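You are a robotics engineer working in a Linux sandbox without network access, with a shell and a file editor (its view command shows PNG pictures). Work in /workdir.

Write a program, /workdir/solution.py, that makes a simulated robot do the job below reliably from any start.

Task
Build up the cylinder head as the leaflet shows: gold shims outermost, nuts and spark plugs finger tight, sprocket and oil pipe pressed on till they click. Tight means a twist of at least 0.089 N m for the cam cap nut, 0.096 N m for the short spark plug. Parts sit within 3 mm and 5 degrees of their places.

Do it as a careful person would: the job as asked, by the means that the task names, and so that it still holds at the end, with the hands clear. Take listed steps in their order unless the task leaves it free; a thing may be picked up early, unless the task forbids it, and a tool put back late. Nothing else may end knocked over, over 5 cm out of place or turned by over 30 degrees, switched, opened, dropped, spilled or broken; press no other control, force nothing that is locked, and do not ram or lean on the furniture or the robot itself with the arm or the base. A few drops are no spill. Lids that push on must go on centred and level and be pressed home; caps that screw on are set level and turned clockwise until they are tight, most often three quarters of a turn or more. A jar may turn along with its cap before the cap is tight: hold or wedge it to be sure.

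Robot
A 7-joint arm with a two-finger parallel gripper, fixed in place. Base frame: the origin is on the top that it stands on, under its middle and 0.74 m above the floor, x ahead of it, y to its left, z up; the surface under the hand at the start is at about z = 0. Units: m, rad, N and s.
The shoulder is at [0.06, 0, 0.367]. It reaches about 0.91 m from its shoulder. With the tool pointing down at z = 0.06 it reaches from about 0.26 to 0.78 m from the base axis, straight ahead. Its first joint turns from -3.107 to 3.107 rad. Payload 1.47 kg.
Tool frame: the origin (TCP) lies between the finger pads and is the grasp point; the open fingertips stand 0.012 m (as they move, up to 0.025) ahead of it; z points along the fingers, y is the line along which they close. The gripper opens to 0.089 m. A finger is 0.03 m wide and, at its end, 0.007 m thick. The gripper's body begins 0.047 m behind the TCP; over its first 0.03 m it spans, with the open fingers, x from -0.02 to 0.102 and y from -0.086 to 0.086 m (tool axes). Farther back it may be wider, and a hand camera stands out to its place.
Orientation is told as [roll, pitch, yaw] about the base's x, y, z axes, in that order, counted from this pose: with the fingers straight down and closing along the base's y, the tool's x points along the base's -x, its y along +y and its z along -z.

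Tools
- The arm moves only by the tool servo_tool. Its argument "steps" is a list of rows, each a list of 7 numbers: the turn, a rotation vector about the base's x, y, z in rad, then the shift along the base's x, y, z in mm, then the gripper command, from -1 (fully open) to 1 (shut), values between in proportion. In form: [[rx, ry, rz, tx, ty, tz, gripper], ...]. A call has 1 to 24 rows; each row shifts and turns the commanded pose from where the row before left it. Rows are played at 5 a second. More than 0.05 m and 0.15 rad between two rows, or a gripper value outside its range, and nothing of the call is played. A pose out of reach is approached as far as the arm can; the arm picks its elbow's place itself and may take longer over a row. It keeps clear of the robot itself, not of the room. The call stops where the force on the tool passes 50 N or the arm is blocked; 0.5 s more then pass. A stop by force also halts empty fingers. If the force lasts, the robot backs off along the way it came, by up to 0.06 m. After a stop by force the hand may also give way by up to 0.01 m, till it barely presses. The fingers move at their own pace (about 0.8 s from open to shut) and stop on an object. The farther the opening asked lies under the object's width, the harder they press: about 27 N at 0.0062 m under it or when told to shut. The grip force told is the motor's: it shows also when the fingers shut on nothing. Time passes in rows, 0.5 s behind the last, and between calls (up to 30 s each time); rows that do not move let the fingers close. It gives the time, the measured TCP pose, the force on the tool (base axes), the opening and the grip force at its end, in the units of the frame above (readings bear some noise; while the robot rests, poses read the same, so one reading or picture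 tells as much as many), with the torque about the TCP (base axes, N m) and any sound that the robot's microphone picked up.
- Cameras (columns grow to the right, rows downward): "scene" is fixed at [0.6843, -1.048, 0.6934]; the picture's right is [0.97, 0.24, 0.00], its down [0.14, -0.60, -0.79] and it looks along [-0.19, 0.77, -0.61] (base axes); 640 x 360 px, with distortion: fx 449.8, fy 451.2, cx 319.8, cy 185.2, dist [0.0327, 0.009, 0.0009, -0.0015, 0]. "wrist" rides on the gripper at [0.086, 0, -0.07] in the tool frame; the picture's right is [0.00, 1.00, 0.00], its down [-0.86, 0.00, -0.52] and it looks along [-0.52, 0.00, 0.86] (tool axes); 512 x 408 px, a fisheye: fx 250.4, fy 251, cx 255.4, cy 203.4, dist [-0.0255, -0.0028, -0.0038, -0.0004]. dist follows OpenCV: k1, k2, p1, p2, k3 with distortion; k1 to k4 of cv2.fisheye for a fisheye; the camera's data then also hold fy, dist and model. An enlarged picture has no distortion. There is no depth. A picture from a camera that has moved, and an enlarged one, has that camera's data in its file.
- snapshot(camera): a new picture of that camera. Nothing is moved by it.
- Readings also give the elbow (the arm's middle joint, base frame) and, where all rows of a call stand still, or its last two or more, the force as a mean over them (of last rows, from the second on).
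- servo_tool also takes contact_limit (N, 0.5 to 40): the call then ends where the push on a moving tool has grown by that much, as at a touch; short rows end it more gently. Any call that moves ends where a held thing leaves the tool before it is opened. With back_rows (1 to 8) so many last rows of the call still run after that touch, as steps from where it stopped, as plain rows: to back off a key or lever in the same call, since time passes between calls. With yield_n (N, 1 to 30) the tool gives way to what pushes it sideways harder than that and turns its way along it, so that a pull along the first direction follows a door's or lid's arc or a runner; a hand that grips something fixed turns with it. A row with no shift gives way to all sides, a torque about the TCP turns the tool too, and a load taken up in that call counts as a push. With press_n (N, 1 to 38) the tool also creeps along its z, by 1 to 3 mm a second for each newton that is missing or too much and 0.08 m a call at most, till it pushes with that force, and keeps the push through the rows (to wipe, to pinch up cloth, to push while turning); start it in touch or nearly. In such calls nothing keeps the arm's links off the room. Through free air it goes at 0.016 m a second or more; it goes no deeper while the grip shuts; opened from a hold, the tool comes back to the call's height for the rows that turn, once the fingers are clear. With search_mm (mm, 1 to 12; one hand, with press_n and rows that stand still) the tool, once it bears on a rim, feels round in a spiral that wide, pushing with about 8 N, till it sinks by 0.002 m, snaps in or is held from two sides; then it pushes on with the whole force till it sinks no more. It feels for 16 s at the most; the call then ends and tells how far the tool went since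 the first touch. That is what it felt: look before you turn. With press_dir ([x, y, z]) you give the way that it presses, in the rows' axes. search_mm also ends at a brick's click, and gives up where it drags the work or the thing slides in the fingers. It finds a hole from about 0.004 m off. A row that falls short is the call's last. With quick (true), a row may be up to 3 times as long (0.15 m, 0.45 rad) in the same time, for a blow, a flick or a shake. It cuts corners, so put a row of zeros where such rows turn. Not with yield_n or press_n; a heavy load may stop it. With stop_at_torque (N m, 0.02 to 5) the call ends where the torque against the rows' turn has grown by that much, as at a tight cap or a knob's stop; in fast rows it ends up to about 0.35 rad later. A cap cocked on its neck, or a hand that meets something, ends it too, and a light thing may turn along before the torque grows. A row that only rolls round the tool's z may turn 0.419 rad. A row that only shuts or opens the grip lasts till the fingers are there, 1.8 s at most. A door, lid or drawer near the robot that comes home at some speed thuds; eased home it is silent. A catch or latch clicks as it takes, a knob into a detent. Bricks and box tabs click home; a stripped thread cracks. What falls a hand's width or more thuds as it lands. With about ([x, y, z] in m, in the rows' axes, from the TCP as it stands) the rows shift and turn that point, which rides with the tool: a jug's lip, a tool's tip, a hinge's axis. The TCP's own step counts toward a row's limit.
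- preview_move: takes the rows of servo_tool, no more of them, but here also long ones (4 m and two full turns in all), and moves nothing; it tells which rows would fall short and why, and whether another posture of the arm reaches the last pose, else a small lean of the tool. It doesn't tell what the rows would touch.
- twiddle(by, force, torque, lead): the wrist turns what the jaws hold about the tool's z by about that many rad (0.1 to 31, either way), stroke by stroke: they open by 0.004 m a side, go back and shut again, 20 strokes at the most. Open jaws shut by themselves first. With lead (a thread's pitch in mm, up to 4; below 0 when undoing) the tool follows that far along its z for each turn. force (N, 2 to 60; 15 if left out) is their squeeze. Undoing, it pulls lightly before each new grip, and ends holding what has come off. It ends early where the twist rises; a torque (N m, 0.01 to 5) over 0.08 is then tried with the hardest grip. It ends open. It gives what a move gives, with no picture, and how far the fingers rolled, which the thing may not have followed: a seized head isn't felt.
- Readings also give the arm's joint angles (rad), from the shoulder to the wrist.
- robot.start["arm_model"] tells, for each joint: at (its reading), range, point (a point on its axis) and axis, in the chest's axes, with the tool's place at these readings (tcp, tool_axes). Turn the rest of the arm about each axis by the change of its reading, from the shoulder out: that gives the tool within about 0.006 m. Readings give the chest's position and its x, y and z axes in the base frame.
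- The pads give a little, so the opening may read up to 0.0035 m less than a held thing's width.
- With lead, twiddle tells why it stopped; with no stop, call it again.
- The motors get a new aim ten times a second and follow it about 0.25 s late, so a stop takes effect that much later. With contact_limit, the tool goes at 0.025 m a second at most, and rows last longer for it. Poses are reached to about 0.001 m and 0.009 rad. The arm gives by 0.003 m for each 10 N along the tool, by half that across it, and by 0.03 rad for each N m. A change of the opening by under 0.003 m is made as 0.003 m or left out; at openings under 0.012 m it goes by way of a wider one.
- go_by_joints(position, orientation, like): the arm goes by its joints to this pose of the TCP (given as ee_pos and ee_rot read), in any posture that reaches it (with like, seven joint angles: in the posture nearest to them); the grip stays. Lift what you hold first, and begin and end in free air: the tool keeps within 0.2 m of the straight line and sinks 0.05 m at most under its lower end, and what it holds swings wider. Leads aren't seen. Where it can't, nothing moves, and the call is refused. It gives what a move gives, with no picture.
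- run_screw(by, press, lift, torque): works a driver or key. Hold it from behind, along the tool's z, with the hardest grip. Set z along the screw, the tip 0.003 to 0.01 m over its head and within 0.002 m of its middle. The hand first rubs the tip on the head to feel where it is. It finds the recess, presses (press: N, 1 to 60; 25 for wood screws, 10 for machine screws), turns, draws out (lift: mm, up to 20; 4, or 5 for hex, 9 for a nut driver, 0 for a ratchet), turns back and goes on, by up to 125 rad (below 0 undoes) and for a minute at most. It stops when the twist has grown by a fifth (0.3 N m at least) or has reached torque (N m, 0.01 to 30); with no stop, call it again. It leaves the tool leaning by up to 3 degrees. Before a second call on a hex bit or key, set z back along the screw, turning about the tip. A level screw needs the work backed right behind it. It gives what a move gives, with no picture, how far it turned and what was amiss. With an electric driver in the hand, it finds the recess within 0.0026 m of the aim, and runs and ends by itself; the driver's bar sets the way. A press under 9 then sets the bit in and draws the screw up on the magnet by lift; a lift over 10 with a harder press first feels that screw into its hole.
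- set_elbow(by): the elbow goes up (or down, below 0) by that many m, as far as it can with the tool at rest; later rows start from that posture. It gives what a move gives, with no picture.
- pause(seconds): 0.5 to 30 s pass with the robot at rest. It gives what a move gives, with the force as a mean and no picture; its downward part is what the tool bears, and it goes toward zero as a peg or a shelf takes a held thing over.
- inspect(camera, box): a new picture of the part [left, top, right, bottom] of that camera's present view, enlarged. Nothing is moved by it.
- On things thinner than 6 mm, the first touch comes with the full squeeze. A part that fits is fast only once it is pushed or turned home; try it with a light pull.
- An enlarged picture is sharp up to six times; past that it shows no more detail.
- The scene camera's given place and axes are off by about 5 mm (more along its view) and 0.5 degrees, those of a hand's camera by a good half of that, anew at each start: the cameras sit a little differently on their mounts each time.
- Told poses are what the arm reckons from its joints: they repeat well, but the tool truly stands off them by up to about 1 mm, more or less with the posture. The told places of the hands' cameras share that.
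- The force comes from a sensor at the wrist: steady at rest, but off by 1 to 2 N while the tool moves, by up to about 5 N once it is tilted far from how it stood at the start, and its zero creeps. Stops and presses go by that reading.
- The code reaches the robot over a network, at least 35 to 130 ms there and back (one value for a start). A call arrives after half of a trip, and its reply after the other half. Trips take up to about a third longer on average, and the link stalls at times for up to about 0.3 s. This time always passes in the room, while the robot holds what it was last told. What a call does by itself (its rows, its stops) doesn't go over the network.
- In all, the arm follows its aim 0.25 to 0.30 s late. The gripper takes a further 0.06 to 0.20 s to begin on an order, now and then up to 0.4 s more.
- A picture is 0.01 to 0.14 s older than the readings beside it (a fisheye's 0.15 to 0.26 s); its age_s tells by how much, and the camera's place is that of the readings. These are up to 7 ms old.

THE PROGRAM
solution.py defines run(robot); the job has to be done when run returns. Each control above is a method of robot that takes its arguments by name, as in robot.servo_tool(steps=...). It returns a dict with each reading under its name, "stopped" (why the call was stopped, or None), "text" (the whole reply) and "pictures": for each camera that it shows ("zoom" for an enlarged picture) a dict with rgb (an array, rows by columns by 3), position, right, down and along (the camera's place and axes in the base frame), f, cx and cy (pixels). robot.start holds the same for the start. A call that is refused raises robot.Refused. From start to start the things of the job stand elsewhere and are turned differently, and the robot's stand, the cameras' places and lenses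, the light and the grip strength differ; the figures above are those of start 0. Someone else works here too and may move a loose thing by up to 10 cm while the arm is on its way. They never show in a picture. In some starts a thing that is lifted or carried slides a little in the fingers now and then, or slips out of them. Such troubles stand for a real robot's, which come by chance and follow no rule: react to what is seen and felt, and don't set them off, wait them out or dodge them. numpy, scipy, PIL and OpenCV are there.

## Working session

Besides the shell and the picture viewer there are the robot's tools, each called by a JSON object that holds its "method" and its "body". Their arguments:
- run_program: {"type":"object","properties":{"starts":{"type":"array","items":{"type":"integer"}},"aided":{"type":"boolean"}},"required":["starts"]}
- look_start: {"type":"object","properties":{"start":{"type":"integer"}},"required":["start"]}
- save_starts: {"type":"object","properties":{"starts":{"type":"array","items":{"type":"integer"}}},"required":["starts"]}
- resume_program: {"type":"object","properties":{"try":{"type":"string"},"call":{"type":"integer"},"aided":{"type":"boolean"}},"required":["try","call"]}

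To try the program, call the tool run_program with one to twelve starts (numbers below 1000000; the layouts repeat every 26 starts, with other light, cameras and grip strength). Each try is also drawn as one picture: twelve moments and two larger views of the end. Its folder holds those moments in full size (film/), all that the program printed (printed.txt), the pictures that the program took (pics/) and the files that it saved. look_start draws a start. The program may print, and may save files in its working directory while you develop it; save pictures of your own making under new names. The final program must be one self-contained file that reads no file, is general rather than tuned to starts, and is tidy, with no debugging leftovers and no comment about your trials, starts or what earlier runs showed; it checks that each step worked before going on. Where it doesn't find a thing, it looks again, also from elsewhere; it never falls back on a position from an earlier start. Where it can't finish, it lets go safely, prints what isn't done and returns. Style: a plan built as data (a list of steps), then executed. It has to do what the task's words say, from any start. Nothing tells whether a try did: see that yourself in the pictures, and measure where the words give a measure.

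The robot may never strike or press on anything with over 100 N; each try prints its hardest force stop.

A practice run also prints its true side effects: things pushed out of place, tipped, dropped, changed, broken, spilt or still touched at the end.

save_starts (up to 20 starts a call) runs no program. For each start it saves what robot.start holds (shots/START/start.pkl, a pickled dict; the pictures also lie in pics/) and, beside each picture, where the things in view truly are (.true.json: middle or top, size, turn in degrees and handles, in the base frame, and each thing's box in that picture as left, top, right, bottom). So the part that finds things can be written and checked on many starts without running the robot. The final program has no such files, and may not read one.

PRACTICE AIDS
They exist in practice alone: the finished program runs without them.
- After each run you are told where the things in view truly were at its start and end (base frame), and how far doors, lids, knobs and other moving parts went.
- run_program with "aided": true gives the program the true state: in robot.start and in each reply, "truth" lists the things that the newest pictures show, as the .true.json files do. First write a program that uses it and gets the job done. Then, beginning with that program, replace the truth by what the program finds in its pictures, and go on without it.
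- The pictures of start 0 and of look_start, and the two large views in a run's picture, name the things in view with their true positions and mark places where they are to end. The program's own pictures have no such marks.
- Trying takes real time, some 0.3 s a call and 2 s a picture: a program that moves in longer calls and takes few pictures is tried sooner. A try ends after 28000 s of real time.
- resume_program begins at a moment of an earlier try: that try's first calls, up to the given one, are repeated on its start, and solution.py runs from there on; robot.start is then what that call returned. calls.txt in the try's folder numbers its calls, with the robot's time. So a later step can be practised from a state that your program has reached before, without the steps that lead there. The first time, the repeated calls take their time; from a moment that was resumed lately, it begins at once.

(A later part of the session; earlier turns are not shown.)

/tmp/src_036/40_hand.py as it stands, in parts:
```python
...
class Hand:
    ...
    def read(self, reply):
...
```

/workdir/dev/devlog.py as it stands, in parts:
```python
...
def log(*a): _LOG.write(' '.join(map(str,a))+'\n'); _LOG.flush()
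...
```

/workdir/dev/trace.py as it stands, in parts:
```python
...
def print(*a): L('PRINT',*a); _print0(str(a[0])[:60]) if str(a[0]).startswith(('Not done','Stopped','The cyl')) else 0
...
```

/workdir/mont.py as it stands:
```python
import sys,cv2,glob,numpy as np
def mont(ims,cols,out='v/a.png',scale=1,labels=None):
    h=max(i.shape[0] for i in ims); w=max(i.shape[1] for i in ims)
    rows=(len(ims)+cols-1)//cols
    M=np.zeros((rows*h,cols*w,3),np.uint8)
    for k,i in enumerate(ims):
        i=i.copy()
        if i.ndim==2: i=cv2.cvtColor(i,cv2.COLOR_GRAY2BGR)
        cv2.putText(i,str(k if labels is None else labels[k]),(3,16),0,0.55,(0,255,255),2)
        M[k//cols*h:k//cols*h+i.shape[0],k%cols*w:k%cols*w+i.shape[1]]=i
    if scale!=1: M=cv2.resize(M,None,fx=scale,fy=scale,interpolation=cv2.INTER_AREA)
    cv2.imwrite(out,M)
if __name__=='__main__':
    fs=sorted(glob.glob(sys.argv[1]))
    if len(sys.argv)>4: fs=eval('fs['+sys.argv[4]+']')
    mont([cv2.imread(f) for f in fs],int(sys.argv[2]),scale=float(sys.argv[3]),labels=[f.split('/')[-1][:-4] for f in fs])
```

```bash
cd /workdir; head -1 runs/036_start56/log.txt; ls runs/036_start56/ov | awk -F_ '$1>=146 && $1<=156'; grep -n "plug" runs/031_start4/log.txt | grep -v stock | cut -c1-200 | head; cat dev/mv.py; sed -n 1,157p src/25_kinds.py
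```

```text
/workdir/runs/036_start56
146_examine.jpg
147_examine.jpg
148_track.jpg
149_grip.jpg
150_stock.jpg
151_stock.jpg
152_examine.jpg
153_examine.jpg
154_track.jpg
155_grip.jpg
156_seat.jpg
308:1418.9 examine plug True (163.6,93.0,25.7)z0.03 moved (0.1,-0.3,1.3) ev 120 120 128 124 58 24 es 135/0.70 130/0.69 141/0.71 134/0.70 31/0.47 -9/0.38 
309:1418.9 ASIDE plug at (-50, -64) (163.6,93.0,25.7)z0.03 c1.2 w12 1/0 to (-425.6,-90.9,30.0)
310:1418.9 PLAN plug at (-50, -64) (163.6,93.0,25.7)z0.03 DOWN c1.2 w12 1/0 o22 > 0/0 o22 at (-425.6,-90.9,30.0) 10s
315:1458.4 examine plug True (259.7,-116.1,25.4)z-0.00 moved (0.2,0.2,0.1) ev 90 80 91 9 74 85 es 151/0.74 154/0.76 139/0.73 -20/0.35 87/0.59 131/0.71 
316:1458.4 ASIDE plug at (-50, -64) (259.7,-116.1,25.4)z-0.00 c4.6 w13 27/0 to (-426.3,97.2,36.8)
317:1458.4 PLAN plug at (-50, -64) (259.7,-116.1,25.4)z-0.00 DOWN c4.6 w13 27/0 o51 > 17/0 o53 at (-426.3,97.2,36.8) 12s
321:1480.2 PRINT plug at (-50, -64): it slipped out of the fingers
324:1495.8 examine plug True (255.9,-170.4,4.9)z-0.35 moved (1.0,1.1,-5.8) ev 53 83 49 103 56 62 es 37/0.49 75/0.57 -47/0.30 123/0.69 -65/0.26 -44/0.30 
325:1495.8 PLAN plug at (-50, -64) (255.9,-170.4,4.9)z-0.35 NONE 5s
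326:1495.8 PRINT plug at (-50, -64): there is no way to take the plug
import cv2,glob,sys,numpy as np
run=sys.argv[1]; ns=[int(a) for a in sys.argv[2].split(',')]; cols=int(sys.argv[3]) if len(sys.argv)>3 else 4; S=int(sys.argv[4]) if len(sys.argv)>4 else 380
ims=[cv2.resize(cv2.imread(glob.glob('/workdir/runs/%s/ov/%03d_*'%(run,n))[0]),(S,S)) for n in ns]
ims+=[0*ims[0]]*(-len(ims)%cols)
cv2.imwrite('/workdir/v/a.png',np.vstack([np.hstack(ims[i:i+cols]) for i in range(0,len(ims),cols)]))


@dataclass(eq=False)
class Kind:
    name: str
    shape: Shape
    count: int
    pinches: tuple          # where the pads may bear: (point between them, closing direction, width, dislike)
    spins: int = 1          # in how many rolls about its z it is gripped alike
    rests: tuple = ()       # how it may lie: (attitude with the long side along x, headings to try)
    props: tuple = ()       # the same, for when it is propped on something
    tint: tuple = None      # weights of log red, green and blue that come to over 1 on it
    flip: np.ndarray = None  # turns it end for end, where both ends are alike
    twin: np.ndarray = None  # turns it end for end, where the ends only look alike
    hollow: bool = False    # open at the top end only, which tells it from its twin
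    lobed: bool = False     # round, but for lobes that tell its roll
    bites: tuple = (4, 7)   # how far the fingertips pass the point between the pads
    snug: bool = False      # the pads only just fit between two shoulders, and try a little aside if they catch on one
    sway: float = 0.0       # how far it may roll on a round pinch as the pads close
    homes: tuple = ()       # the poses, in the head frame, at which the kit's holders keep it

    @cached_property
    def symmetries(self):
        ends = [np.eye(4)] + [self.flip] * (self.flip is not None)
        return np.array([end @ roll for end in ends for roll in rolls(self.spins)])

    @cached_property
    def ups(self):
        """The directions in the part that point up when it lies at rest."""
        found = [attitude[2, :3] @ S[:3, :3] for attitude, _ in self.rests for S in self.symmetries] + [-EZ] * (self.twin is not None)
        return np.unique(np.round(found, 3) + 0.0, axis=0)


def headings(span, step):
    return np.radians(np.arange(0, span, step))


def rolls(count):
    return np.array([rot_z(a) for a in headings(360, 360 / count)])


def end_for_end(length):
    return shift(z=length) @ rot_x(PI)


def propped(rests, slopes):
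    return tuple((rot_y(slope) @ attitude, angles) for attitude, angles in rests for slope in slopes)


ROUND = 24
UPRIGHT, INVERTED, ON_SIDE, ON_FLAT = np.eye(4), rot_x(PI), rot_x(PI / 2), ALONG_X @ rot_z(PI / 6)
GOLD, BLUE = (0.7, 0.7, -1.4), (-2, 0, 2)
PLUG_RESTS, CAMSHAFT_RESTS = ((ON_FLAT, headings(360, 10)),), ((ALONG_X, headings(360, 4)),)
CAP_RESTS = (UPRIGHT, headings(180, 10)), (INVERTED, headings(180, 10)), (ON_SIDE, headings(360, 10))
KINDS = {kind.name: kind for kind in (
    Kind("plug", PLUG, 2, [((0, 0, 42), EY, 12, 0), ((0, 0, 49), EY, 12, 0), ((0, 0, 58), EY, 10.6, 0.4), ((0, 0, 7), EY, 13.6, 1),
                           ((0, 0, 25), EY, 23, 1), ((0, 0, 36), EZ, 74, 1.2)], ROUND,
         PLUG_RESTS, propped(PLUG_RESTS, (-0.3, -0.15, 0.15, 0.3))),
    Kind("tappet", TAPPET, 4, [((0, 0, 20), EY, 27, 0), ((0, 0, 10), EY, 27, 0.1), ((0, 0, 12), EZ, 24, 0.5)], ROUND,
         ((UPRIGHT, [0]), (ON_FLAT, headings(180, 15))), twin=end_for_end(24), hollow=True),
    Kind("nut", NUT, 4, [((0, 0, z), *across) for z in (10, 3) for across in ((EY, 13, 0), (EX, 15, 0.6))], 6,
         ((UPRIGHT, headings(60, 20)), (ON_FLAT, headings(180, 20))), tint=GOLD, twin=end_for_end(13)),
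    Kind("cap", CAP, 2, [((0, 0, 10), EX, 64, 0), ((0, 0, 11), EY, 18, 0.2)]
         + [((22, 0, 9), s * axis, width, 0.6) for s in (-1, 1) for axis, width in ((EY, 18), (EZ, 16))], 2,
         CAP_RESTS, propped(CAP_RESTS, (-0.33, 0.33))),
    *(Kind(name, SHIM, 2, [((0, 0, 2), EY, 22, 0)], ROUND, ((UPRIGHT, [0]),), ((rot_y(0.45), headings(360, 20)),), tint,
           end_for_end(4), bites=(2.6, 1.4), homes=tuple(shift(x, -26.4, 23) for x in POSTS))
      for name, tint in (("gold shim", GOLD), ("blue shim", BLUE))),
    Kind("camshaft", CAMSHAFT, 1, [((0, 0, 0), roll[:3, 1], 17.4, 0) for roll in rolls(ROUND)], 1,
         CAMSHAFT_RESTS, propped(CAMSHAFT_RESTS, (-0.3, -0.15, 0.15, 0.3)), lobed=True, snug=True, homes=(shift(0, 131.6, 75) @ ALONG_X,)),
    Kind("spacer", SPACER, 1, [((0, 0, 0), EY, 28, 0), ((0, 0, 2), EY, 28, 0.5)], ROUND, ((UPRIGHT, [0]), (ALONG_X, headings(180, 15))),
         flip=INVERTED, homes=(shift(225.2, 3.6, 35) @ ALONG_X,)),
    Kind("sprocket", SPROCKET, 1, [((0, 0, 0), EY, 55, 0)], ROUND, ((UPRIGHT, [0]),),
         flip=INVERTED, homes=(shift(290.2, 3.6, 48) @ ALONG_X,)),
    Kind("oil pipe", PIPE, 1, [((0, 0, 47), EY, 12.6, 0), ((0, 0, 30), EX, 51, 1)], 2, ((ON_SIDE, headings(360, 10)),),
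         sway=0.06, homes=(shift(250, 97.5, 20.6),)))}
SHIMS = KINDS["gold shim"], KINDS["blue shim"]


@dataclass(eq=False)
class Step:
    """One part and its place on the head."""
    kind: Kind
    seat: np.ndarray        # the part's pose when home, in the head frame
    engage: float           # how far short of the seat it can first touch
    push: float             # the force at which a push toward the seat ends, N
    play: float = 2.2       # how far short of the seat it may be let go
    thread: float = 0.0     # the last mm of the way that are screwed
    clicks: tuple = ()      # the forces with which it is pressed, one after another, till it clicks
    pressed_free: bool = False  # pressed with shut fingertips, as it would slide in the grip
    feels: bool = False     # held firmly enough to feel round for its hole
    overhangs: bool = False  # loose parts are moved out from under it first
    way_out: tuple = (0, 0, 1)
    part: "Part" = None     # the part that is on the seat or on its way in
    fast: bool = False      # screwed tight or clicked

    def __str__(self):
        return f"{self.kind.name} at ({self.seat[0, 3]:.0f}, {self.seat[1, 3]:.0f})"

    @property
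    def stands(self):
        """Whether the part stays in its hole when it is let go before it is fast."""
        return self.engage - self.thread > 4

    @property
    def guided(self):
        """Whether a hole or a pin leads the part to its seat."""
        return self.engage > 3

    @property
    def standoff(self):
        return self.engage + 14

    def out(self, head):
        return head[:3, :3] @ self.way_out

    def axes(self, head):
        """Two directions across the way in, and the way out."""
        return head[:3, :3] @ turn(align(EZ, self.way_out))[:3, :3]

    def pose_at(self, head, gap):
        return pose(self.out(head) * gap) @ head @ self.seat

    def correction(self, T, goal):
        """The move that takes the part from pose T to the goal; a round or threaded part keeps its roll."""
        is_round = self.thread or self.kind.lobed or self.kind.spins == ROUND
        spin = align(T[:3, 2], goal[:3, 2]) if is_round else rotvec_between(T, goal)
        return pose(goal[:3, 3] - T[:3, 3]) @ turned_about(np.eye(4), T[:3, 3], spin)

    def gap_of(self, head, T):
        """How far a part at that pose is short of the seat, and how far beside the way in."""
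        offset = apply(T, self.kind.shape.centre) - apply(head @ self.seat, self.kind.shape.centre)
        return offset @ self.out(head), np.linalg.norm(np.cross(offset, self.out(head)))

    def has_reached(self, head, T, gap):
        short, aside = self.gap_of(head, T)
        return short < gap and aside < 2.5

    def is_entered(self, head, T):
        """Whether a part at that pose stands square in the way in."""
        goal = nearest_to(T, self.pose_at(head, 0) @ self.kind.symmetries)
        return self.has_reached(head, T, self.engage + 2) and np.trace(self.correction(T, goal)) > 3.98


def build_plan():
    """The leaflet's steps, in its order."""
    return [
        *(Step(KINDS["tappet"], shift(x, 0, 63), engage=14, push=7, play=2.5, feels=True) for x in BORES),
        *(Step(KINDS["gold shim" if abs(x) == max(BORES) else "blue shim"], shift(x, 0, 86), engage=1.5, push=3, play=4) for x in BORES),
        Step(KINDS["camshaft"], shift(z=CAM_AXIS) @ ALONG_X, engage=11, push=10, overhangs=True),
        *(Step(KINDS["cap"], shift(x, 0, CAM_AXIS) @ rot_z(PI / 2), engage=24, push=8) for x in SADDLES),
        *(Step(KINDS["nut"], shift(x, s * STUD_Y, 119), engage=8, push=3, thread=7) for x in SADDLES for s in (-1, 1)),
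        Step(KINDS["spacer"], shift(108.5, 0, CAM_AXIS) @ ALONG_X, engage=30, push=5, feels=True, way_out=(1, 0, 0)),
        Step(KINDS["sprocket"], shift(121.5, 0, CAM_AXIS) @ ALONG_X, engage=19, push=8, play=3.5, clicks=(12, 20, 26), feels=True,
             way_out=(1, 0, 0)),
        Step(KINDS["oil pipe"], shift(0, PORT_Y, 69.5), engage=7.5, push=4, play=3.5, clicks=(24, 35), pressed_free=True),
        *(Step(KINDS["plug"], shift(x, PLUG_Y, 48.7), engage=11.3, push=4, play=4.2, thread=5) for x in SADDLES)]
```

```bash
cd /workdir; python3 dev/mv.py 036_start56 141,142,143,144,145,146 3 480; ls runs/036_start56/ov | awk -F_ '$1>=138 && $1<=146'; grep -m1 " head " runs/036_start56/log.txt
```

```text
138_grip.jpg
139_seat.jpg
140_seat.jpg
141_gauge.jpg
142_gauge.jpg
143_examine.jpg
144_examine.jpg
145_track.jpg
146_examine.jpg
  17.4 head (508.3,329.3,0.0) 90.2 0.87/0.87/0.88/0.87
```

View /workdir/v/a.png

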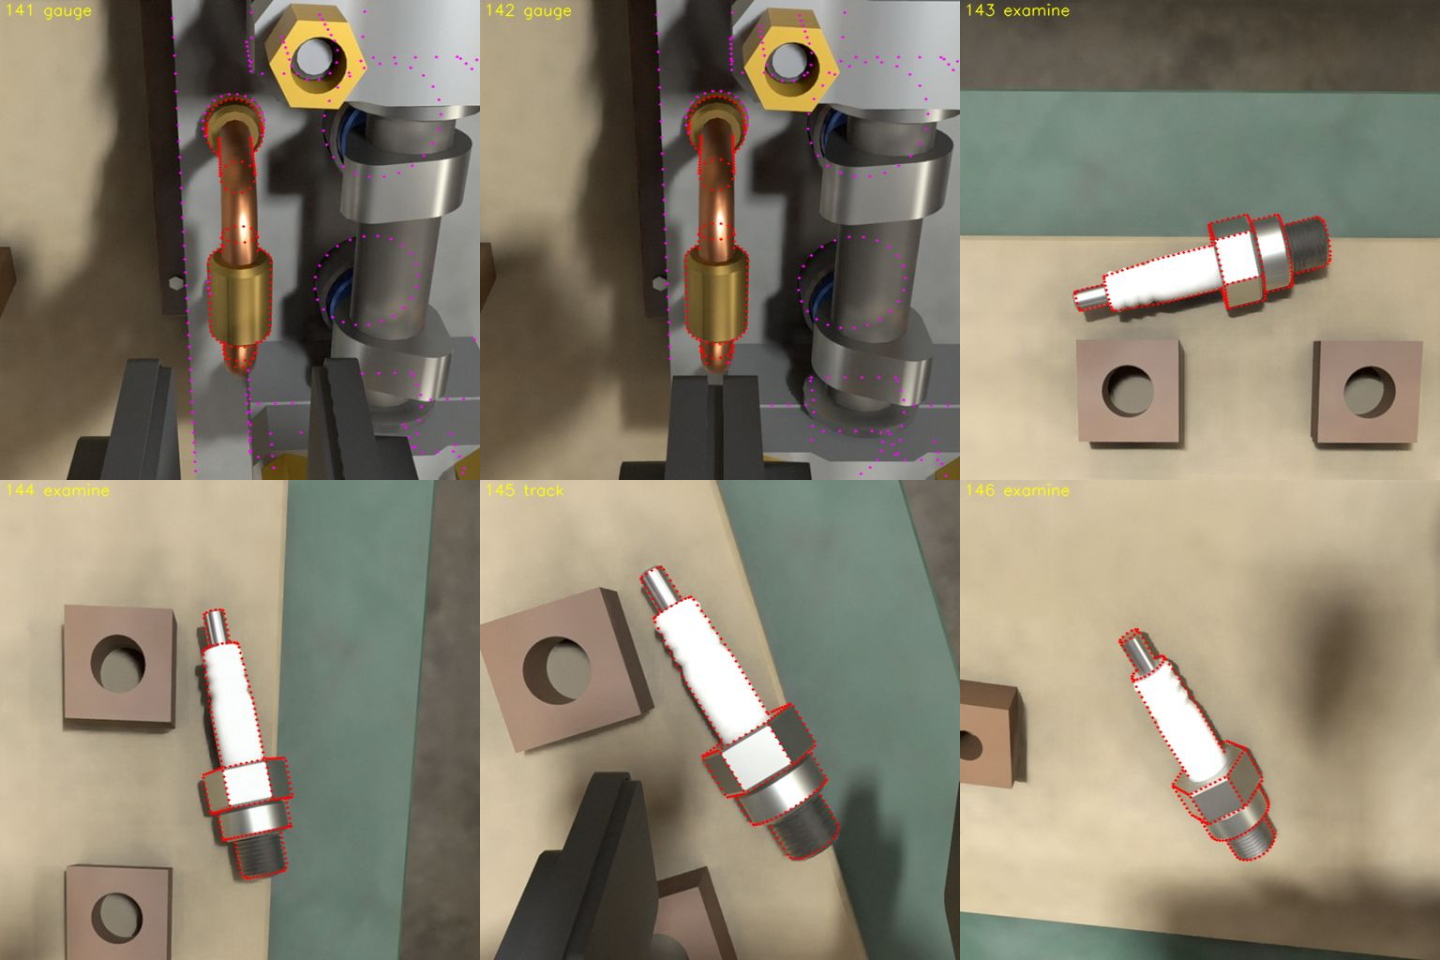

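```bash
cd /workdir; python3 - <<'E'
import re,glob
for d in sorted(glob.glob('runs/0[23][0-9]_*')):
    try: L=open(d+'/log.txt').read().split('\n')
    except: continue
    for i,l in enumerate(L):
        m=re.search(r'PLAN .* c([\d.]+) w(\d+) (\S+) o(\d+)',l)
        if m and (int(m[4])-int(m[2])>11 or float(m[1])>4):
            nxt=[x for x in L[i+1:i+12]]
            out=[]
            for x in nxt:
                if 'PLAN' in x or 'ASIDE' in x: break
                if 'PRINT' in x: out.append(x.split(': ')[-1][:30])
                if 'grip' in x: out.append(x.split()[2]+' '+x.split()[3])
                if 'set down' in x: out.append('down')
                if 'push' in x: out.append('push '+x.split()[2])
            print(d[5:],re.sub(r' at \(-?\d+, -?\d+\)','',l[12:150]),'=>',out)
E
```

```text
020_start0 cap (-307.2,137.6,24.6)z-1.00 DOWN c9.3 w64 -9/0 o74 > 59/0 o74 at (-245.0,133.6,39.9) 3s => ['it is not as it was']
020_start0 cap (-205.1,13.4,24.5)z-1.00 DOWN c9.5 w64 60/0 o72 > -10/0 o74 at (428.8,71.2,25.6) 3s => ['w64.0 0.65', 'down']
020_start0 cap (-307.0,138.1,24.1)z-1.00 DOWN c9.3 w64 -9/0 o74 > 59/0 o74 at (-245.0,133.6,39.9) 2s => ['stopped on the way']
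020_start0 cap (-307.0,138.1,24.1)z-1.00 DOWN c9.3 w64 -9/0 o74 > 59/0 o74 at (-245.0,133.6,39.9) 2s => ['stopped on the way']
020_start0 cap (-307.0,138.1,24.1)z-1.00 DOWN c9.3 w64 -9/0 o74 > 59/0 o74 at (-245.0,133.6,39.9) 2s => ['stopped on the way']
020_start0 cap (-307.0,138.1,24.1)z-1.00 DOWN c9.3 w64 -9/0 o74 > 59/0 o74 at (-245.0,133.6,39.9) 2s => ['stopped on the way']
020_start0 cap (-307.0,138.1,24.1)z-1.00 DOWN c9.3 w64 -9/0 o74 > 59/0 o74 at (-245.0,133.6,39.9) 2s => ['stopped on the way']
020_start0 cap (-307.0,138.1,24.1)z-1.00 DOWN c9.3 w64 -9/0 o74 > 59/0 o74 at (-245.0,133.6,39.9) 2s => ['stopped on the way']
020_start0 cap (-307.0,138.1,24.1)z-1.00 DOWN c9.3 w64 -9/0 o74 > 59/0 o74 at (-245.0,133.6,39.9) 2s => ['stopped on the way']
020_start0 cap (-307.0,138.1,24.1)z-1.00 DOWN c9.3 w64 -9/0 o74 > 59/0 o74 at (-245.0,133.6,39.9) 2s => ['stopped on the way']
020_start0 cap (-307.0,138.1,24.1)z-1.00 DOWN c9.3 w64 -9/0 o74 > 59/0 o74 at (-245.0,133.6,39.9) 2s => ['stopped on the way', 'too many tries came to nothing', 'cap at (-50, 0); cap at (50, 0']
020_start13 tappet (-287.9,-150.3,13.5)z-0.00 DOWN c8.8 w24 35/0 o34 > 4/0 o34 at (-150.2,98.9,49.4) 6s => ['the fingers did not get it']
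020_start13 tappet (-288.1,-150.3,13.5)z-0.00 DOWN c9.5 w24 35/0 o34 > 4/0 o34 at (-155.6,95.8,47.0) 9s => ['the fingers did not get it']
020_start13 tappet (-286.8,-151.6,13.5)z0.01 DOWN c4.5 w27 49/15 o32 > -30/0 o37 at (-138.0,215.0,34.5) 3s => ['w25.1 0.35', 'down']
021_start0 cap (-307.0,138.3,24.6)z-1.00 DOWN c9.3 w64 -9/0 o74 > 59/0 o74 at (-244.9,133.6,39.9) 4s => ['w64.0 0.48', 'down']
021_start13 tappet (-289.6,-150.4,13.5)z-0.00 DOWN c8.7 w27 39/0 o37 > 29/0 o37 at (-120.8,215.0,32.2) 5s => ['w26.5 0.93', 'down']
021_start13 cap (-221.3,-143.5,9.6)z-0.00 DOWN c8.4 w64 19/0 o72 > 20/0 o74 at (421.8,13.2,25.2) 1s => ['w64.0 0.92', 'down']
022_start4 plug (259.5,-115.7,23.2)z-0.01 DOWN c5.3 w13 27/0 o48 > 17/0 o53 at (-426.3,-22.7,36.8) 4s => ['w20.8 0.15', 'down']
022_start4 plug (-423.4,116.6,10.4)z-0.00 seat c5.0 w10 -30/0 o20 > 59/0 o14 at (29.5,-69.5,120.3) 1s => ['w10.8 0.79', 'push True']
022_start9 plug (365.3,-78.2,10.0)z-0.05 DOWN c5.3 w23 52/0 o28 > 39/0 o33 at (387.3,214.3,35.8) 3s => ['w23.6 0.73', 'down']
023_start14 plug (127.6,-61.9,24.1)z-0.02 DOWN c6.3 w74 -5/0 o78 > -5/0 o84 at (-413.1,57.5,22.2) 18s => ['w74.9 0.81', 'down']
023_start14 plug (131.8,-0.8,24.0)z0.00 DOWN c5.2 w13 43/0 o43 > 33/0 o43 at (-222.3,148.3,51.9) 22s => ['w18.1 0.34', 'down', 'it slipped out of the fingers']
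023_start25 nut (72.2,188.4,7.1)z0.00 DOWN c11.6 w15 -19/0 o19 > -9/0 o25 at (-300.0,-94.3,43.6) 7s => ['the fingers met something']
023_start25 nut (71.6,188.6,6.5)z0.00 DOWN c9.9 w15 -1/0 o20 > -1/0 o25 at (-180.1,-99.3,42.3) 7s => ['w14.8 0.81', 'down']
023_start25 nut (-420.2,19.8,6.9)z-1.00 DOWN c9.7 w15 60/0 o25 > -10/0 o25 at (-371.7,-82.4,29.2) 3s => ['w14.8 0.92', 'down']
023_start25 nut (-373.2,-72.9,6.6)z-0.00 DOWN c4.4 w15 0/0 o25 > 61/0 o25 at (-297.2,-92.9,42.0) 4s => ['w14.8 0.88', 'down']
023_start25 nut (-420.7,18.9,6.9)z-1.00 DOWN c9.7 w15 59/0 o25 > -10/0 o25 at (-371.7,-82.4,29.2) 2s => ['w14.8 0.92', 'down']
023_start25 nut (-374.6,-71.1,6.9)z-0.00 DOWN c4.3 w15 0/0 o25 > 61/0 o25 at (-297.2,-92.9,42.0) 3s => ['w14.8 0.90', 'down']
023_start25 oil pipe (-2.8,98.3,21.4)z-0.00 DOWN c5.4 w51 0/0 o64 > 0/0 o66 at (-418.6,-19.9,24.3) 151s => ['w56.8 0.63', 'down']
023_start25 oil pipe (-418.9,-22.5,6.6)z-0.00 DOWN c4.8 w51 0/0 o61 > 0/0 o61 at (-420.2,-25.7,25.4) 83s => ['w50.0 0.58', 'down']
023_start25 oil pipe (-418.5,-22.0,6.9)z-0.00 DOWN c4.8 w51 0/0 o61 > 0/0 o61 at (-420.2,-25.7,25.4) 80s => ['w50.0 0.56', 'down']
023_start25 oil pipe (-419.0,-21.5,6.5)z-0.00 DOWN c4.8 w51 0/0 o61 > 0/0 o61 at (-420.2,-25.7,25.4) 85s => ['w50.0 0.58', 'down']
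023_start25 oil pipe (-419.4,-22.7,6.4)z-0.00 DOWN c4.8 w51 0/0 o61 > 0/0 o61 at (-420.2,-25.7,25.4) 84s => ['w50.0 0.61', 'down']
023_start25 oil pipe (-418.9,-23.0,6.4)z-0.00 DOWN c4.8 w51 0/0 o61 > 0/0 o61 at (-420.2,-25.7,25.4) 75s => ['w50.0 0.58', 'down']
023_start25 oil pipe (-419.1,-22.2,6.9)z-0.00 DOWN c4.8 w51 0/0 o61 > 0/0 o61 at (-420.2,-25.7,25.4) 73s => ['w50.0 0.57', 'down']
023_start25 oil pipe (-419.4,-22.6,6.6)z-0.00 DOWN c4.8 w51 0/0 o61 > 0/0 o61 at (-420.2,-25.7,25.4) 75s => ['w50.0 0.59', 'down']
023_start25 oil pipe (-418.3,-21.6,5.8)z-0.00 DOWN c4.8 w51 0/0 o61 > 0/0 o61 at (-420.2,-25.7,25.4) 63s => ['w50.0 0.60', 'down']
023_start25 oil pipe (-419.0,-23.3,6.7)z-0.00 DOWN c4.8 w51 0/0 o61 > 0/0 o61 at (-420.2,-25.7,25.4) 81s => ['w50.0 0.57', 'down']
023_start25 oil pipe (-418.4,-21.3,6.7)z-0.00 DOWN c4.8 w51 0/0 o61 > 0/0 o61 at (-420.2,-25.7,25.4) 76s => ['w50.0 0.60', 'it slipped out of the fingers']
023_start25 oil pipe (-418.5,3.9,6.4)z-0.00 DOWN c4.8 w51 0/0 o61 > 0/0 o61 at (-420.2,-25.7,25.4) 72s => ['w50.0 0.57', 'down']
023_start25 oil pipe (-419.7,-23.0,6.8)z-0.00 DOWN c4.8 w51 0/0 o61 > 0/0 o61 at (-420.2,-25.7,25.4) 71s => ['w50.0 0.57', 'down']
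023_start25 oil pipe (-418.7,-22.2,5.9)z-0.00 DOWN c4.8 w51 0/0 o61 > 0/0 o61 at (-420.2,-25.7,25.4) 72s => ['w50.0 0.58', 'down', 'too many tries came to nothing', 'oil pipe at (0, 35); plug at (']
023_start27 nut (-351.7,59.6,6.5)z0.00 DOWN c8.7 w15 19/0 o25 > 19/0 o25 at (-166.7,-106.4,45.0) 4s => ['w14.8 0.90', 'down']
023_start27 nut (-164.1,-100.0,21.6)z0.00 DOWN c4.2 w15 0/0 o25 > 61/0 o25 at (-165.0,-85.9,42.0) 2s => ['w14.8 0.89', 'down', 'stopped on the way', 'down']
023_start32 cap (-386.6,133.8,9.4)z-1.00 DOWN c14.3 w18 -9/0 o28 > 0/0 o28 at (-421.7,-46.2,31.5) 2s => ['w18.0 0.97', 'down']
023_start32 cap (15.5,214.1,9.5)z-1.00 DOWN c13.9 w64 0/0 o74 > 0/0 o74 at (-150.0,125.0,37.3) 3s => ['w64.1 0.91', 'down']
023_start32 cap (-419.2,-42.1,8.9)z-1.00 DOWN c9.1 w64 -9/0 o74 > 59/0 o74 at (-413.6,-95.0,24.9) 2s => ['w64.1 0.98', 'down']
023_start32 cap (-149.8,124.5,24.5)z-1.00 DOWN c9.7 w64 0/0 o74 > 62/0 o74 at (-425.4,20.0,28.1) 2s => ['w64.1 0.91', 'down']
023_start32 nut (-287.3,182.5,6.2)z-0.00 DOWN c9.5 w15 -30/0 o23 > -20/0 o25 at (-196.7,-93.6,45.4) 1s => ['w14.8 0.35', 'down']
023_start32 nut (-419.9,-70.7,6.8)z-1.00 DOWN c9.7 w15 59/0 o25 > -10/0 o25 at (-429.1,-19.1,29.2) 2s => ['w14.8 0.97', 'down']
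025_start13 tappet (-289.1,-150.1,13.5)z0.00 DOWN c8.5 w27 10/15 o37 > 9/0 o37 at (419.4,-37.9,34.2) 6s => ['w26.7 0.83', 'down']
025_start13 cap (-220.6,-144.0,8.5)z0.00 DOWN c8.4 w64 20/0 o72 > 20/0 o74 at (-156.1,121.5,40.2) 1s => ['w64.0 0.90', 'down']
025_start25 nut (72.5,188.8,6.3)z0.00 DOWN c11.9 w15 -10/0 o19 > -10/0 o25 at (-390.1,50.3,28.4) 8s => ['w15.2 0.65', 'down']
025_start25 nut (-194.8,-100.0,21.2)z-1.00 DOWN c9.9 w15 -9/0 o25 > 59/0 o25 at (-199.1,-84.6,44.5) 3s => ['w14.8 0.96', 'down']
025_start7 nut (-351.8,93.3,6.3)z0.00 DOWN c8.7 w15 20/0 o25 > 20/0 o25 at (-126.4,213.3,30.0) 2s => ['w14.8 0.95', 'down']
031_start1 cap (23.0,35.7,86.4)z-1.00 DOWN c10.4 w64 -9/0 o69 > 59/0 o74 at (423.7,-48.6,29.2) 3s => ['w64.0 0.96', 'down']
031_start1 nut (-351.5,59.3,6.3)z0.00 DOWN c8.7 w15 19/0 o25 > 19/0 o25 at (130.3,105.3,45.0) 3s => ['w14.8 0.95', 'down']
031_start1 nut (134.9,109.6,21.0)z0.00 DOWN c4.3 w15 0/0 o25 > 61/0 o25 at (-165.0,-85.9,42.0) 3s => ['w14.8 0.94', 'down']
031_start1 nut (-165.7,138.9,21.4)z-1.00 DOWN c10.1 w15 -10/0 o25 > 52/0 o25 at (429.1,59.1,32.0) 4s => ['w14.8 0.96', 'down']
031_start4 cap (-107.5,63.8,24.6)z1.00 DOWN c5.9 w18 41/0 o57 > 31/0 o62 at (-140.8,133.9,55.0) 20s => ['w29.3 0.22', 'the fingers did not get it']
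031_start4 cap (-105.1,62.4,24.2)z1.00 DOWN c6.1 w64 -12/0 o68 > -2/0 o74 at (-407.9,204.3,28.8) 19s => ['w61.6 0.90', 'down', 'it slipped out of the fingers']
031_start4 cap (-111.7,92.7,24.0)z-0.00 DOWN c8.5 w16 15/0 o30 > 15/0 o30 at (-413.3,-0.2,29.1) 8s => ['w18.7 0.51', 'down']
031_start4 plug (259.7,-116.1,25.4)z-0.00 DOWN c4.6 w13 27/0 o51 > 17/0 o53 at (-426.3,97.2,36.8) 12s => ['w14.9 0.14', 'it slipped out of the fingers']
031_start4 plug (256.7,-170.1,5.1)z-0.36 DOWN c4.7 w13 32/0 o30 > 44/0 o30 at (-393.7,85.1,39.6) 24s => ['w18.0 0.68', 'down']
032_start5 cap (-88.6,197.1,8.8)z-0.00 DOWN c6.6 w64 0/0 o68 > 61/0 o74 at (-425.8,81.6,29.0) 8s => ['w64.0 0.92', 'down']
032_start5 plug (269.9,-57.7,23.9)z0.09 DOWN c7.6 w13 29/0 o27 > 24/0 o33 at (-393.8,99.9,34.5) 7s => ['w19.6 0.39', 'the fingers did not get it']
032_start5 plug (272.1,-56.9,23.3)z0.01 DOWN c5.9 w13 34/0 o33 > 24/0 o35 at (-145.9,142.0,55.2) 9s => ['w19.6 0.34', 'the fingers did not get it']
032_start5 plug (274.4,-52.7,23.8)z0.03 DOWN c6.0 w74 40/0 o79 > 30/0 o84 at (-415.3,-50.8,28.1) 7s => ['the fingers did not get it']
032_start5 plug (262.0,-48.7,23.2)z-0.00 DOWN c4.3 w13 24/0 o31 > 14/0 o33 at (-404.5,-65.6,38.0) 36s => ['w19.6 0.60', 'down']
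032_start6 cap (-386.5,134.8,9.3)z-1.00 DOWN c14.5 w18 -19/0 o28 > -9/0 o28 at (-419.5,66.8,32.2) 2s => ['w18.0 0.97', 'down']
032_start6 cap (15.7,214.2,8.7)z-1.00 DOWN c9.1 w64 -9/0 o74 > 59/0 o74 at (-428.6,-65.0,24.9) 2s => ['w64.0 0.89', 'down']
032_start6 cap (-420.7,63.2,9.7)z-1.00 DOWN c13.9 w64 0/0 o74 > 0/0 o74 at (-150.0,125.0,37.3) 4s => ['w64.0 0.98', 'down']
032_start6 cap (-150.2,124.7,24.5)z-1.00 DOWN c9.7 w64 0/0 o74 > 62/0 o74 at (-425.3,-38.6,28.1) 3s => ['w64.0 0.91', 'down', 'stopped on the way', 'down']
032_start6 nut (-286.8,182.9,6.6)z-0.00 DOWN c9.5 w15 -30/0 o23 > -20/0 o25 at (-196.7,-93.6,45.4) 2s => ['it is not as it was']
032_start6 nut (-286.8,183.4,6.3)z-0.00 DOWN c10.3 w15 -30/0 o23 > -20/0 o25 at (-420.0,-33.4,30.4) 2s => ['w14.9 0.41', 'down']
032_start6 nut (134.8,124.4,21.3)z-1.00 DOWN c9.9 w15 -10/0 o25 > 59/0 o25 at (-300.4,-95.8,44.5) 3s => ['w14.9 0.98', 'down']
032_start8 tappet (-256.0,-160.7,13.5)z-0.00 DOWN c8.0 w27 19/0 o37 > 20/0 o37 at (422.7,75.4,30.4) 6s => ['w26.5 0.77', 'down']
033_start10 nut (-272.8,194.1,6.8)z0.00 DOWN c9.5 w15 0/0 o20 > 0/0 o25 at (-299.5,140.0,42.5) 4s => ['w14.8 0.97', 'down']
033_start10 nut (-301.3,139.8,21.9)z-1.00 DOWN c9.6 w15 59/0 o25 > -10/0 o25 at (-297.8,140.0,44.2) 2s => ['w14.8 0.95', 'down']
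033_start11 tappet (-267.1,202.0,13.6)z0.00 DOWN c6.8 w27 0/-15 o31 > 61/0 o37 at (-283.8,-77.1,42.9) 17s => ['w26.7 0.91', 'down']
033_start11 tappet (-70.0,202.3,13.4)z0.00 DOWN c9.5 w27 6/0 o36 > 6/0 o41 at (-179.8,125.2,50.8) 31s => ['w26.4 0.60', 'down']
033_start11 oil pipe (123.3,66.2,21.4)z0.00 DOWN c6.2 w51 40/0 o59 > 29/0 o61 at (390.8,214.8,31.1) 38s => ['w49.2 0.60', 'down']
033_start11 oil pipe (387.1,215.2,6.4)z-0.00 DOWN c5.4 w51 19/0 o61 > 20/0 o61 at (139.0,122.7,43.0) 20s => ['w48.8 0.62', 'down']
033_start9 plug (364.9,-78.7,10.4)z0.00 DOWN c5.2 w23 49/0 o28 > 39/0 o33 at (387.2,215.0,35.8) 3s => ['w23.6 0.80', 'down']
034_start18 nut (-241.2,139.5,21.8)z-1.00 DOWN c9.9 w15 49/0 o25 > -12/0 o25 at (426.6,-66.5,29.7) 3s => ['w14.8 0.97', 'down']
034_start18 nut (422.1,-59.4,5.9)z0.00 DOWN c4.3 w15 0/0 o25 > 61/0 o25 at (-165.0,-85.9,42.0) 4s => ['w14.8 0.92', 'down']
034_start24 tappet (-140.9,195.3,13.6)z0.00 DOWN c7.5 w27 0/0 o37 > 0/0 o37 at (410.0,130.8,31.5) 13s => ['w26.4 0.93', 'down']
034_start25 nut (72.3,188.6,6.8)z-0.00 DOWN c11.9 w15 -12/0 o19 > -12/0 o25 at (-374.9,35.3,29.0) 8s => ['w14.8 0.67', 'down']
034_start25 nut (-389.9,49.8,6.8)z-1.00 DOWN c9.8 w15 -10/0 o25 > 59/0 o25 at (-199.1,-84.6,44.5) 2s => ['w14.8 0.95', 'down']
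036_start53 nut (-351.6,60.8,6.5)z0.00 DOWN c8.7 w15 19/0 o25 > 19/0 o25 at (130.3,105.3,45.0) 4s => ['w14.7 0.93', 'down']
036_start53 nut (135.3,110.6,21.3)z0.00 DOWN c4.3 w15 0/0 o25 > 61/0 o25 at (-165.0,-85.9,42.0) 4s => ['w14.7 0.93', 'down']
036_start53 nut (-165.3,138.3,21.6)z-1.00 DOWN c10.0 w15 -10/0 o25 > 52/0 o25 at (429.1,44.1,32.0) 5s => ['w14.7 0.94', 'down']
036_start56 plug (258.8,-116.8,25.4)z0.00 DOWN c4.6 w13 27/0 o51 > 17/0 o53 at (-426.2,97.1,36.8) 14s => ['it slipped out of the fingers']
036_start56 plug (259.3,-118.0,25.4)z-0.00 DOWN c4.4 w74 43/0 o82 > -1/0 o84 at (150.2,126.2,40.1) 12s => ['it is not as it was']
036_start65 tappet (-289.3,-149.3,13.6)z0.00 DOWN c8.5 w27 10/14 o37 > 9/0 o37 at (419.5,-37.9,34.2) 8s => ['w26.7 0.80', 'down']
036_start68 nut (-161.2,-123.7,21.9)z0.00 DOWN c4.1 w15 0/0 o23 > 61/0 o25 at (-190.0,-109.9,42.0) 4s => ['w15.3 0.86', 'down']
036_start71 nut (242.3,121.6,21.5)z0.00 DOWN c8.3 w15 0/0 o25 > 0/0 o25 at (-184.8,-91.8,42.5) 4s => ['it is not as it was']
```

```bash
cd /workdir/dev; sed -n 30,60p lib.py; cat t40.py; cat sub.py; cat par.sh; ls ../runs/032_start5/ov | grep -n examine | tail -12; grep -n "plug" ../runs/032_start5/log.txt | grep -v stock | cut -c1-160 | head -30
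```

```text
    if run not in _states:
        _states[run]=[]
        with open(f'/workdir/runs/{run}/state.pkl','rb') as f:
            while f.peek(1): _states[run].append(pickle.load(f))
    d=_states[run][n-1]; v=rawview(run,n,d['mounting']); v.told=d['told']; v.camera=v.told@d['mounting']; v.tool=v.told@inv(CAMERA); v.focal,v.middle=d['focal'],d['middle']
    v.fingers=[(fingers_shape(round(d['opening'])),v.tool)]; v.truth=d['truth']
    h=FakeHand(); h.arm=Kinematics(pickle.load(open('/workdir/shots/%d/start.pkl'%(int(run.split('start')[1])%26),'rb'))); h.opening=d['opening']; h.aim=h.tool=d['tool']; h.joints=d['joints']
    b=Bench(h); b.head,b.leaflet=d['head'],d['leaflet']; b.parts=[Part(KINDS[k],T,f,l) for k,T,f,l in d['parts']]
    b.held=None if d['held'] is None else b.parts[d['held']]; b.in_hand=d['in_hand']
    return v,b
HOMES=[(n,KINDS[n].homes[0]) for n in ('camshaft','spacer','sprocket','oil pipe')]; SHIM_POSTS=np.array(SHIMS[0].homes)
# offline planner test: whole plan on the surveyed layouts
from t20 import *
class FakeHand: pass
def bench_of(s):
    d=survey(s); H=d['head']; st=pickle.load(open(f'/workdir/shots/{s%26}/start.pkl','rb'))
    h=FakeHand(); h.arm=Kinematics(st); h.opening=40; h.aim=shift(400,0,300)@downward(0)
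    b=Bench(h); b.head=H; b.leaflet=np.load(f'/workdir/v/leaf{s}.npy')
    b.parts=[Part(KINDS[n],H@T) for n,T in HOMES]+[Part(SHIMS[k%2],H@T) for k,T in enumerate(SHIM_POSTS)]+[Part(KINDS[n],T) for n,T in pickle.load(open(f'/workdir/v/parts{s}.pkl','rb'))]
    return b
def lean(T): return '%d/%d'%(np.degrees(np.arctan2(T[2,0],-T[2,2])),np.degrees(np.arcsin(T[2,1])))
def desc(b,m,p):
    return 'c%.1f w%d %s>%s'%(m.cost,m.hold.width,lean(m.pick.tool),lean(m.put.tool))
if __name__=='__main__':
  for s in map(int,sys.argv[1:]):
    b=bench_of(s); pl=Planner(b); T0=time.time(); line=[]
    for step in build_plan():
        loose=sorted([p for p in b.parts if p.kind is step.kind and not p.fitted],key=lambda p:-abs(p.pose[2,2]))
        if not loose: print(s,step,'missing'); continue
        p=loose[0]; z0=p.pose[2,2]; where='(%d,%d)'%tuple(apply(inv(b.head),p.centre)[:2]); out=[]; t=time.time()
        for k in range(4):
            m=pl.move_for(p,step)
            if m is None: out.append('NONE'); break
            out.append(('' if m.to_seat else 'down ')+desc(b,m,p))
            if m.to_seat: break
            p.pose=settled(p.kind,m.put.tool@inv(m.hold.tool),b.head); p.troubles+=1; out[-1]+=' z%.0f'%p.pose[2,2]
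        if m and step.thread and step.stands:
            p.pose=step.pose_at(b.head,step.thread); p.fitted=True
            if pl.move_for(p,step) is None: out.append('NOSCREW')
        if len(out)>1 or m is None or m.cost>2.6 or time.time()-t>15: line.append('%s%s z%.0f %.0fs '%(step.kind.name,where,z0,time.time()-t)+' | '.join(out))
        p.pose=step.pose_at(b.head,0); p.fitted=True
    print(s,'%.0fs'%(time.time()-T0),'\n    '.join(line),flush=True)
def sub(f,a,b,n=1):
    f='/workdir/'+f; s=open(f).read(); assert a in s,(f,a); open(f,'w').write(s.replace(a,b) if n==0 else s.replace(a,b,n))
#!/bin/sh
export OMP_NUM_THREADS=1 OPENBLAS_NUM_THREADS=1
python3 $1 0 1 3 4 5 6 7 13 18 > /tmp/a.txt 2>&1 & python3 $1 8 9 10 11 12 15 24 20 34 > /tmp/b.txt 2>&1; wait; cat /tmp/a.txt /tmp/b.txt
165:168_examine.jpg
166:169_examine.jpg
175:178_examine.jpg
176:179_examine.jpg
178:181_examine.jpg
179:182_examine.jpg
182:185_examine.jpg
183:186_examine.jpg
188:191_examine.jpg
189:192_examine.jpg
193:196_examine.jpg
194:197_examine.jpg
76: 331.8 examine plug True (182.7,60.9,25.1)z-0.02 moved (0.6,-0.3,-1.3) ev 64 90 87 86 42 84 es 123/0.67 128/0.68 133/0.69 135/0.70 113/0.64 139/0.71 
77: 331.8 ASIDE plug at (-50, -64) (182.7,60.9,25.1)z-0.02 c1.3 w12 9/0 to (-420.1,-58.5,29.7)
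212:1317.5 examine plug True (251.5,-48.3,24.5)z-0.01 moved (0.8,-0.1,-0.5) ev 93 91 86 96 83 79 es 146/0.74 146/0.74 143/0.74 151/0.75 131/0.70 128/0.70 
213:1317.5 ASIDE plug at (-50, -64) (251.5,-48.3,24.5)z-0.01 c3.9 w23 25/0 to (-391.5,78.8,33.7)
214:1317.5 PLAN plug at (-50, -64) (251.5,-48.3,24.5)z-0.01 DOWN c3.9 w23 25/0 o33 > 16/0 o35 at (-391.5,78.8,33.7) 13s
220:1342.1 PRINT plug at (-50, -64): it slipped out of the fingers
223:1359.5 examine plug True (269.9,-57.7,23.9)z0.09 moved (0.4,0.1,-1.5) ev 53 53 66 54 62 -30 es 119/0.67 119/0.68 133/0.70 115/0.67 125/0.68 -41/0.30 
224:1359.5 ASIDE plug at (-50, -64) (269.9,-57.7,23.9)z0.09 c7.6 w13 29/0 to (-393.8,99.9,34.5)
225:1359.5 PLAN plug at (-50, -64) (269.9,-57.7,23.9)z0.09 DOWN c7.6 w13 29/0 o27 > 24/0 o33 at (-393.8,99.9,34.5) 7s
229:1376.0 PRINT plug at (-50, -64): the fingers did not get it
230:1382.7 examine plug True (272.1,-56.9,23.3)z0.01 moved (-0.6,2.1,-0.7) ev 57 49 70 71 52 26 es 122/0.67 120/0.68 118/0.67 119/0.67 119/0.67 83/0.59 
231:1382.7 ASIDE plug at (-50, -64) (272.1,-56.9,23.3)z0.01 c5.9 w13 34/0 to (-145.9,142.0,55.2)
232:1382.7 PLAN plug at (-50, -64) (272.1,-56.9,23.3)z0.01 DOWN c5.9 w13 34/0 o33 > 24/0 o35 at (-145.9,142.0,55.2) 9s
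235:1402.2 PRINT plug at (-50, -64): the fingers did not get it
236:1413.0 examine plug True (-418.7,-48.5,10.0)z-0.00 moved (-0.1,0.6,-0.4) ev 142 133 135 147 61 137 es 125/0.68 122/0.67 112/0.65 120/0.67 30/0.47 119/0.67 
237:1413.0 PLAN plug at (-50, -64) (-418.7,-48.5,10.0)z-0.00 seat c2.0 w10 -30/0 o20 > 59/0 o20 at (-71.2,-64.0,119.7) 1s
245:1435.7 PLAN plug at (-50, -64) (-49.8,-63.9,88.8)z1.00 seat c0.3 w12 0/0 o22 > 0/0 o22 at (-50.0,-64.0,123.4) 2s
254:1559.0 examine plug True (274.4,-52.7,23.8)z0.03 moved (-4.8,2.1,0.5) ev -58 35 50 48 23 24 es -41/0.31 124/0.69 129/0.70 102/0.64 108/0.64 100/0.63 
255:1559.0 ASIDE plug at (50, -64) (274.4,-52.7,23.8)z0.03 c6.0 w74 40/0 to (-415.3,-50.8,28.1)
256:1559.0 PLAN plug at (50, -64) (274.4,-52.7,23.8)z0.03 DOWN c6.0 w74 40/0 o79 > 30/0 o84 at (-415.3,-50.8,28.1) 7s
258:1579.6 PRINT plug at (50, -64): the fingers did not get it
259:1586.8 examine plug False (274.5,-52.9,23.8)z0.03 moved (0.0,0.0,0.0) ev -99 -42 -51 -47 -53 -52 es -148/0.05 -67/0.22 -68/0.21 -66/0.22 -89/0.16 -90/0.19 
262:1603.7 examine plug True (245.2,-44.5,25.4)z-0.00 moved (-0.8,0.4,1.6) ev 59 63 62 56 55 36 es 138/0.73 135/0.71 142/0.74 132/0.72 92/0.61 83/0.59 
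263:1603.7 ASIDE plug at (50, -64) (245.2,-44.5,25.4)z-0.00 c2.7 w12 29/14 to (-420.1,47.4,33.4)
264:1603.7 PLAN plug at (50, -64) (245.2,-44.5,25.4)z-0.00 DOWN c2.7 w12 29/14 o22 > 20/0 o22 at (-420.1,47.4,33.4) 3s
268:1616.4 PRINT plug at (50, -64): it slipped out of the fingers
271:1633.1 examine plug True (262.0,-48.7,23.2)z-0.00 moved (-0.3,-0.4,-3.5) ev 35 55 72 76 69 9 es 127/0.69 137/0.73 139/0.71 136/0.73 136/0.71 63/0.54 
272:1633.1 ASIDE plug at (50, -64) (262.0,-48.7,23.2)z-0.00 c4.3 w13 24/0 to (-404.5,-65.6,38.0)
273:1633.1 PLAN plug at (50, -64) (262.0,-48.7,23.2)z-0.00 DOWN c4.3 w13 24/0 o31 > 14/0 o33 at (-404.5,-65.6,38.0) 36s
279:1692.9 examine plug True (-426.9,-73.8,10.1)z0.00 moved (1.6,2.6,-0.2) ev 92 32 71 72 30 79 es 111/0.65 5/0.41 107/0.65 113/0.66 -33/0.33 106/0.64 
```

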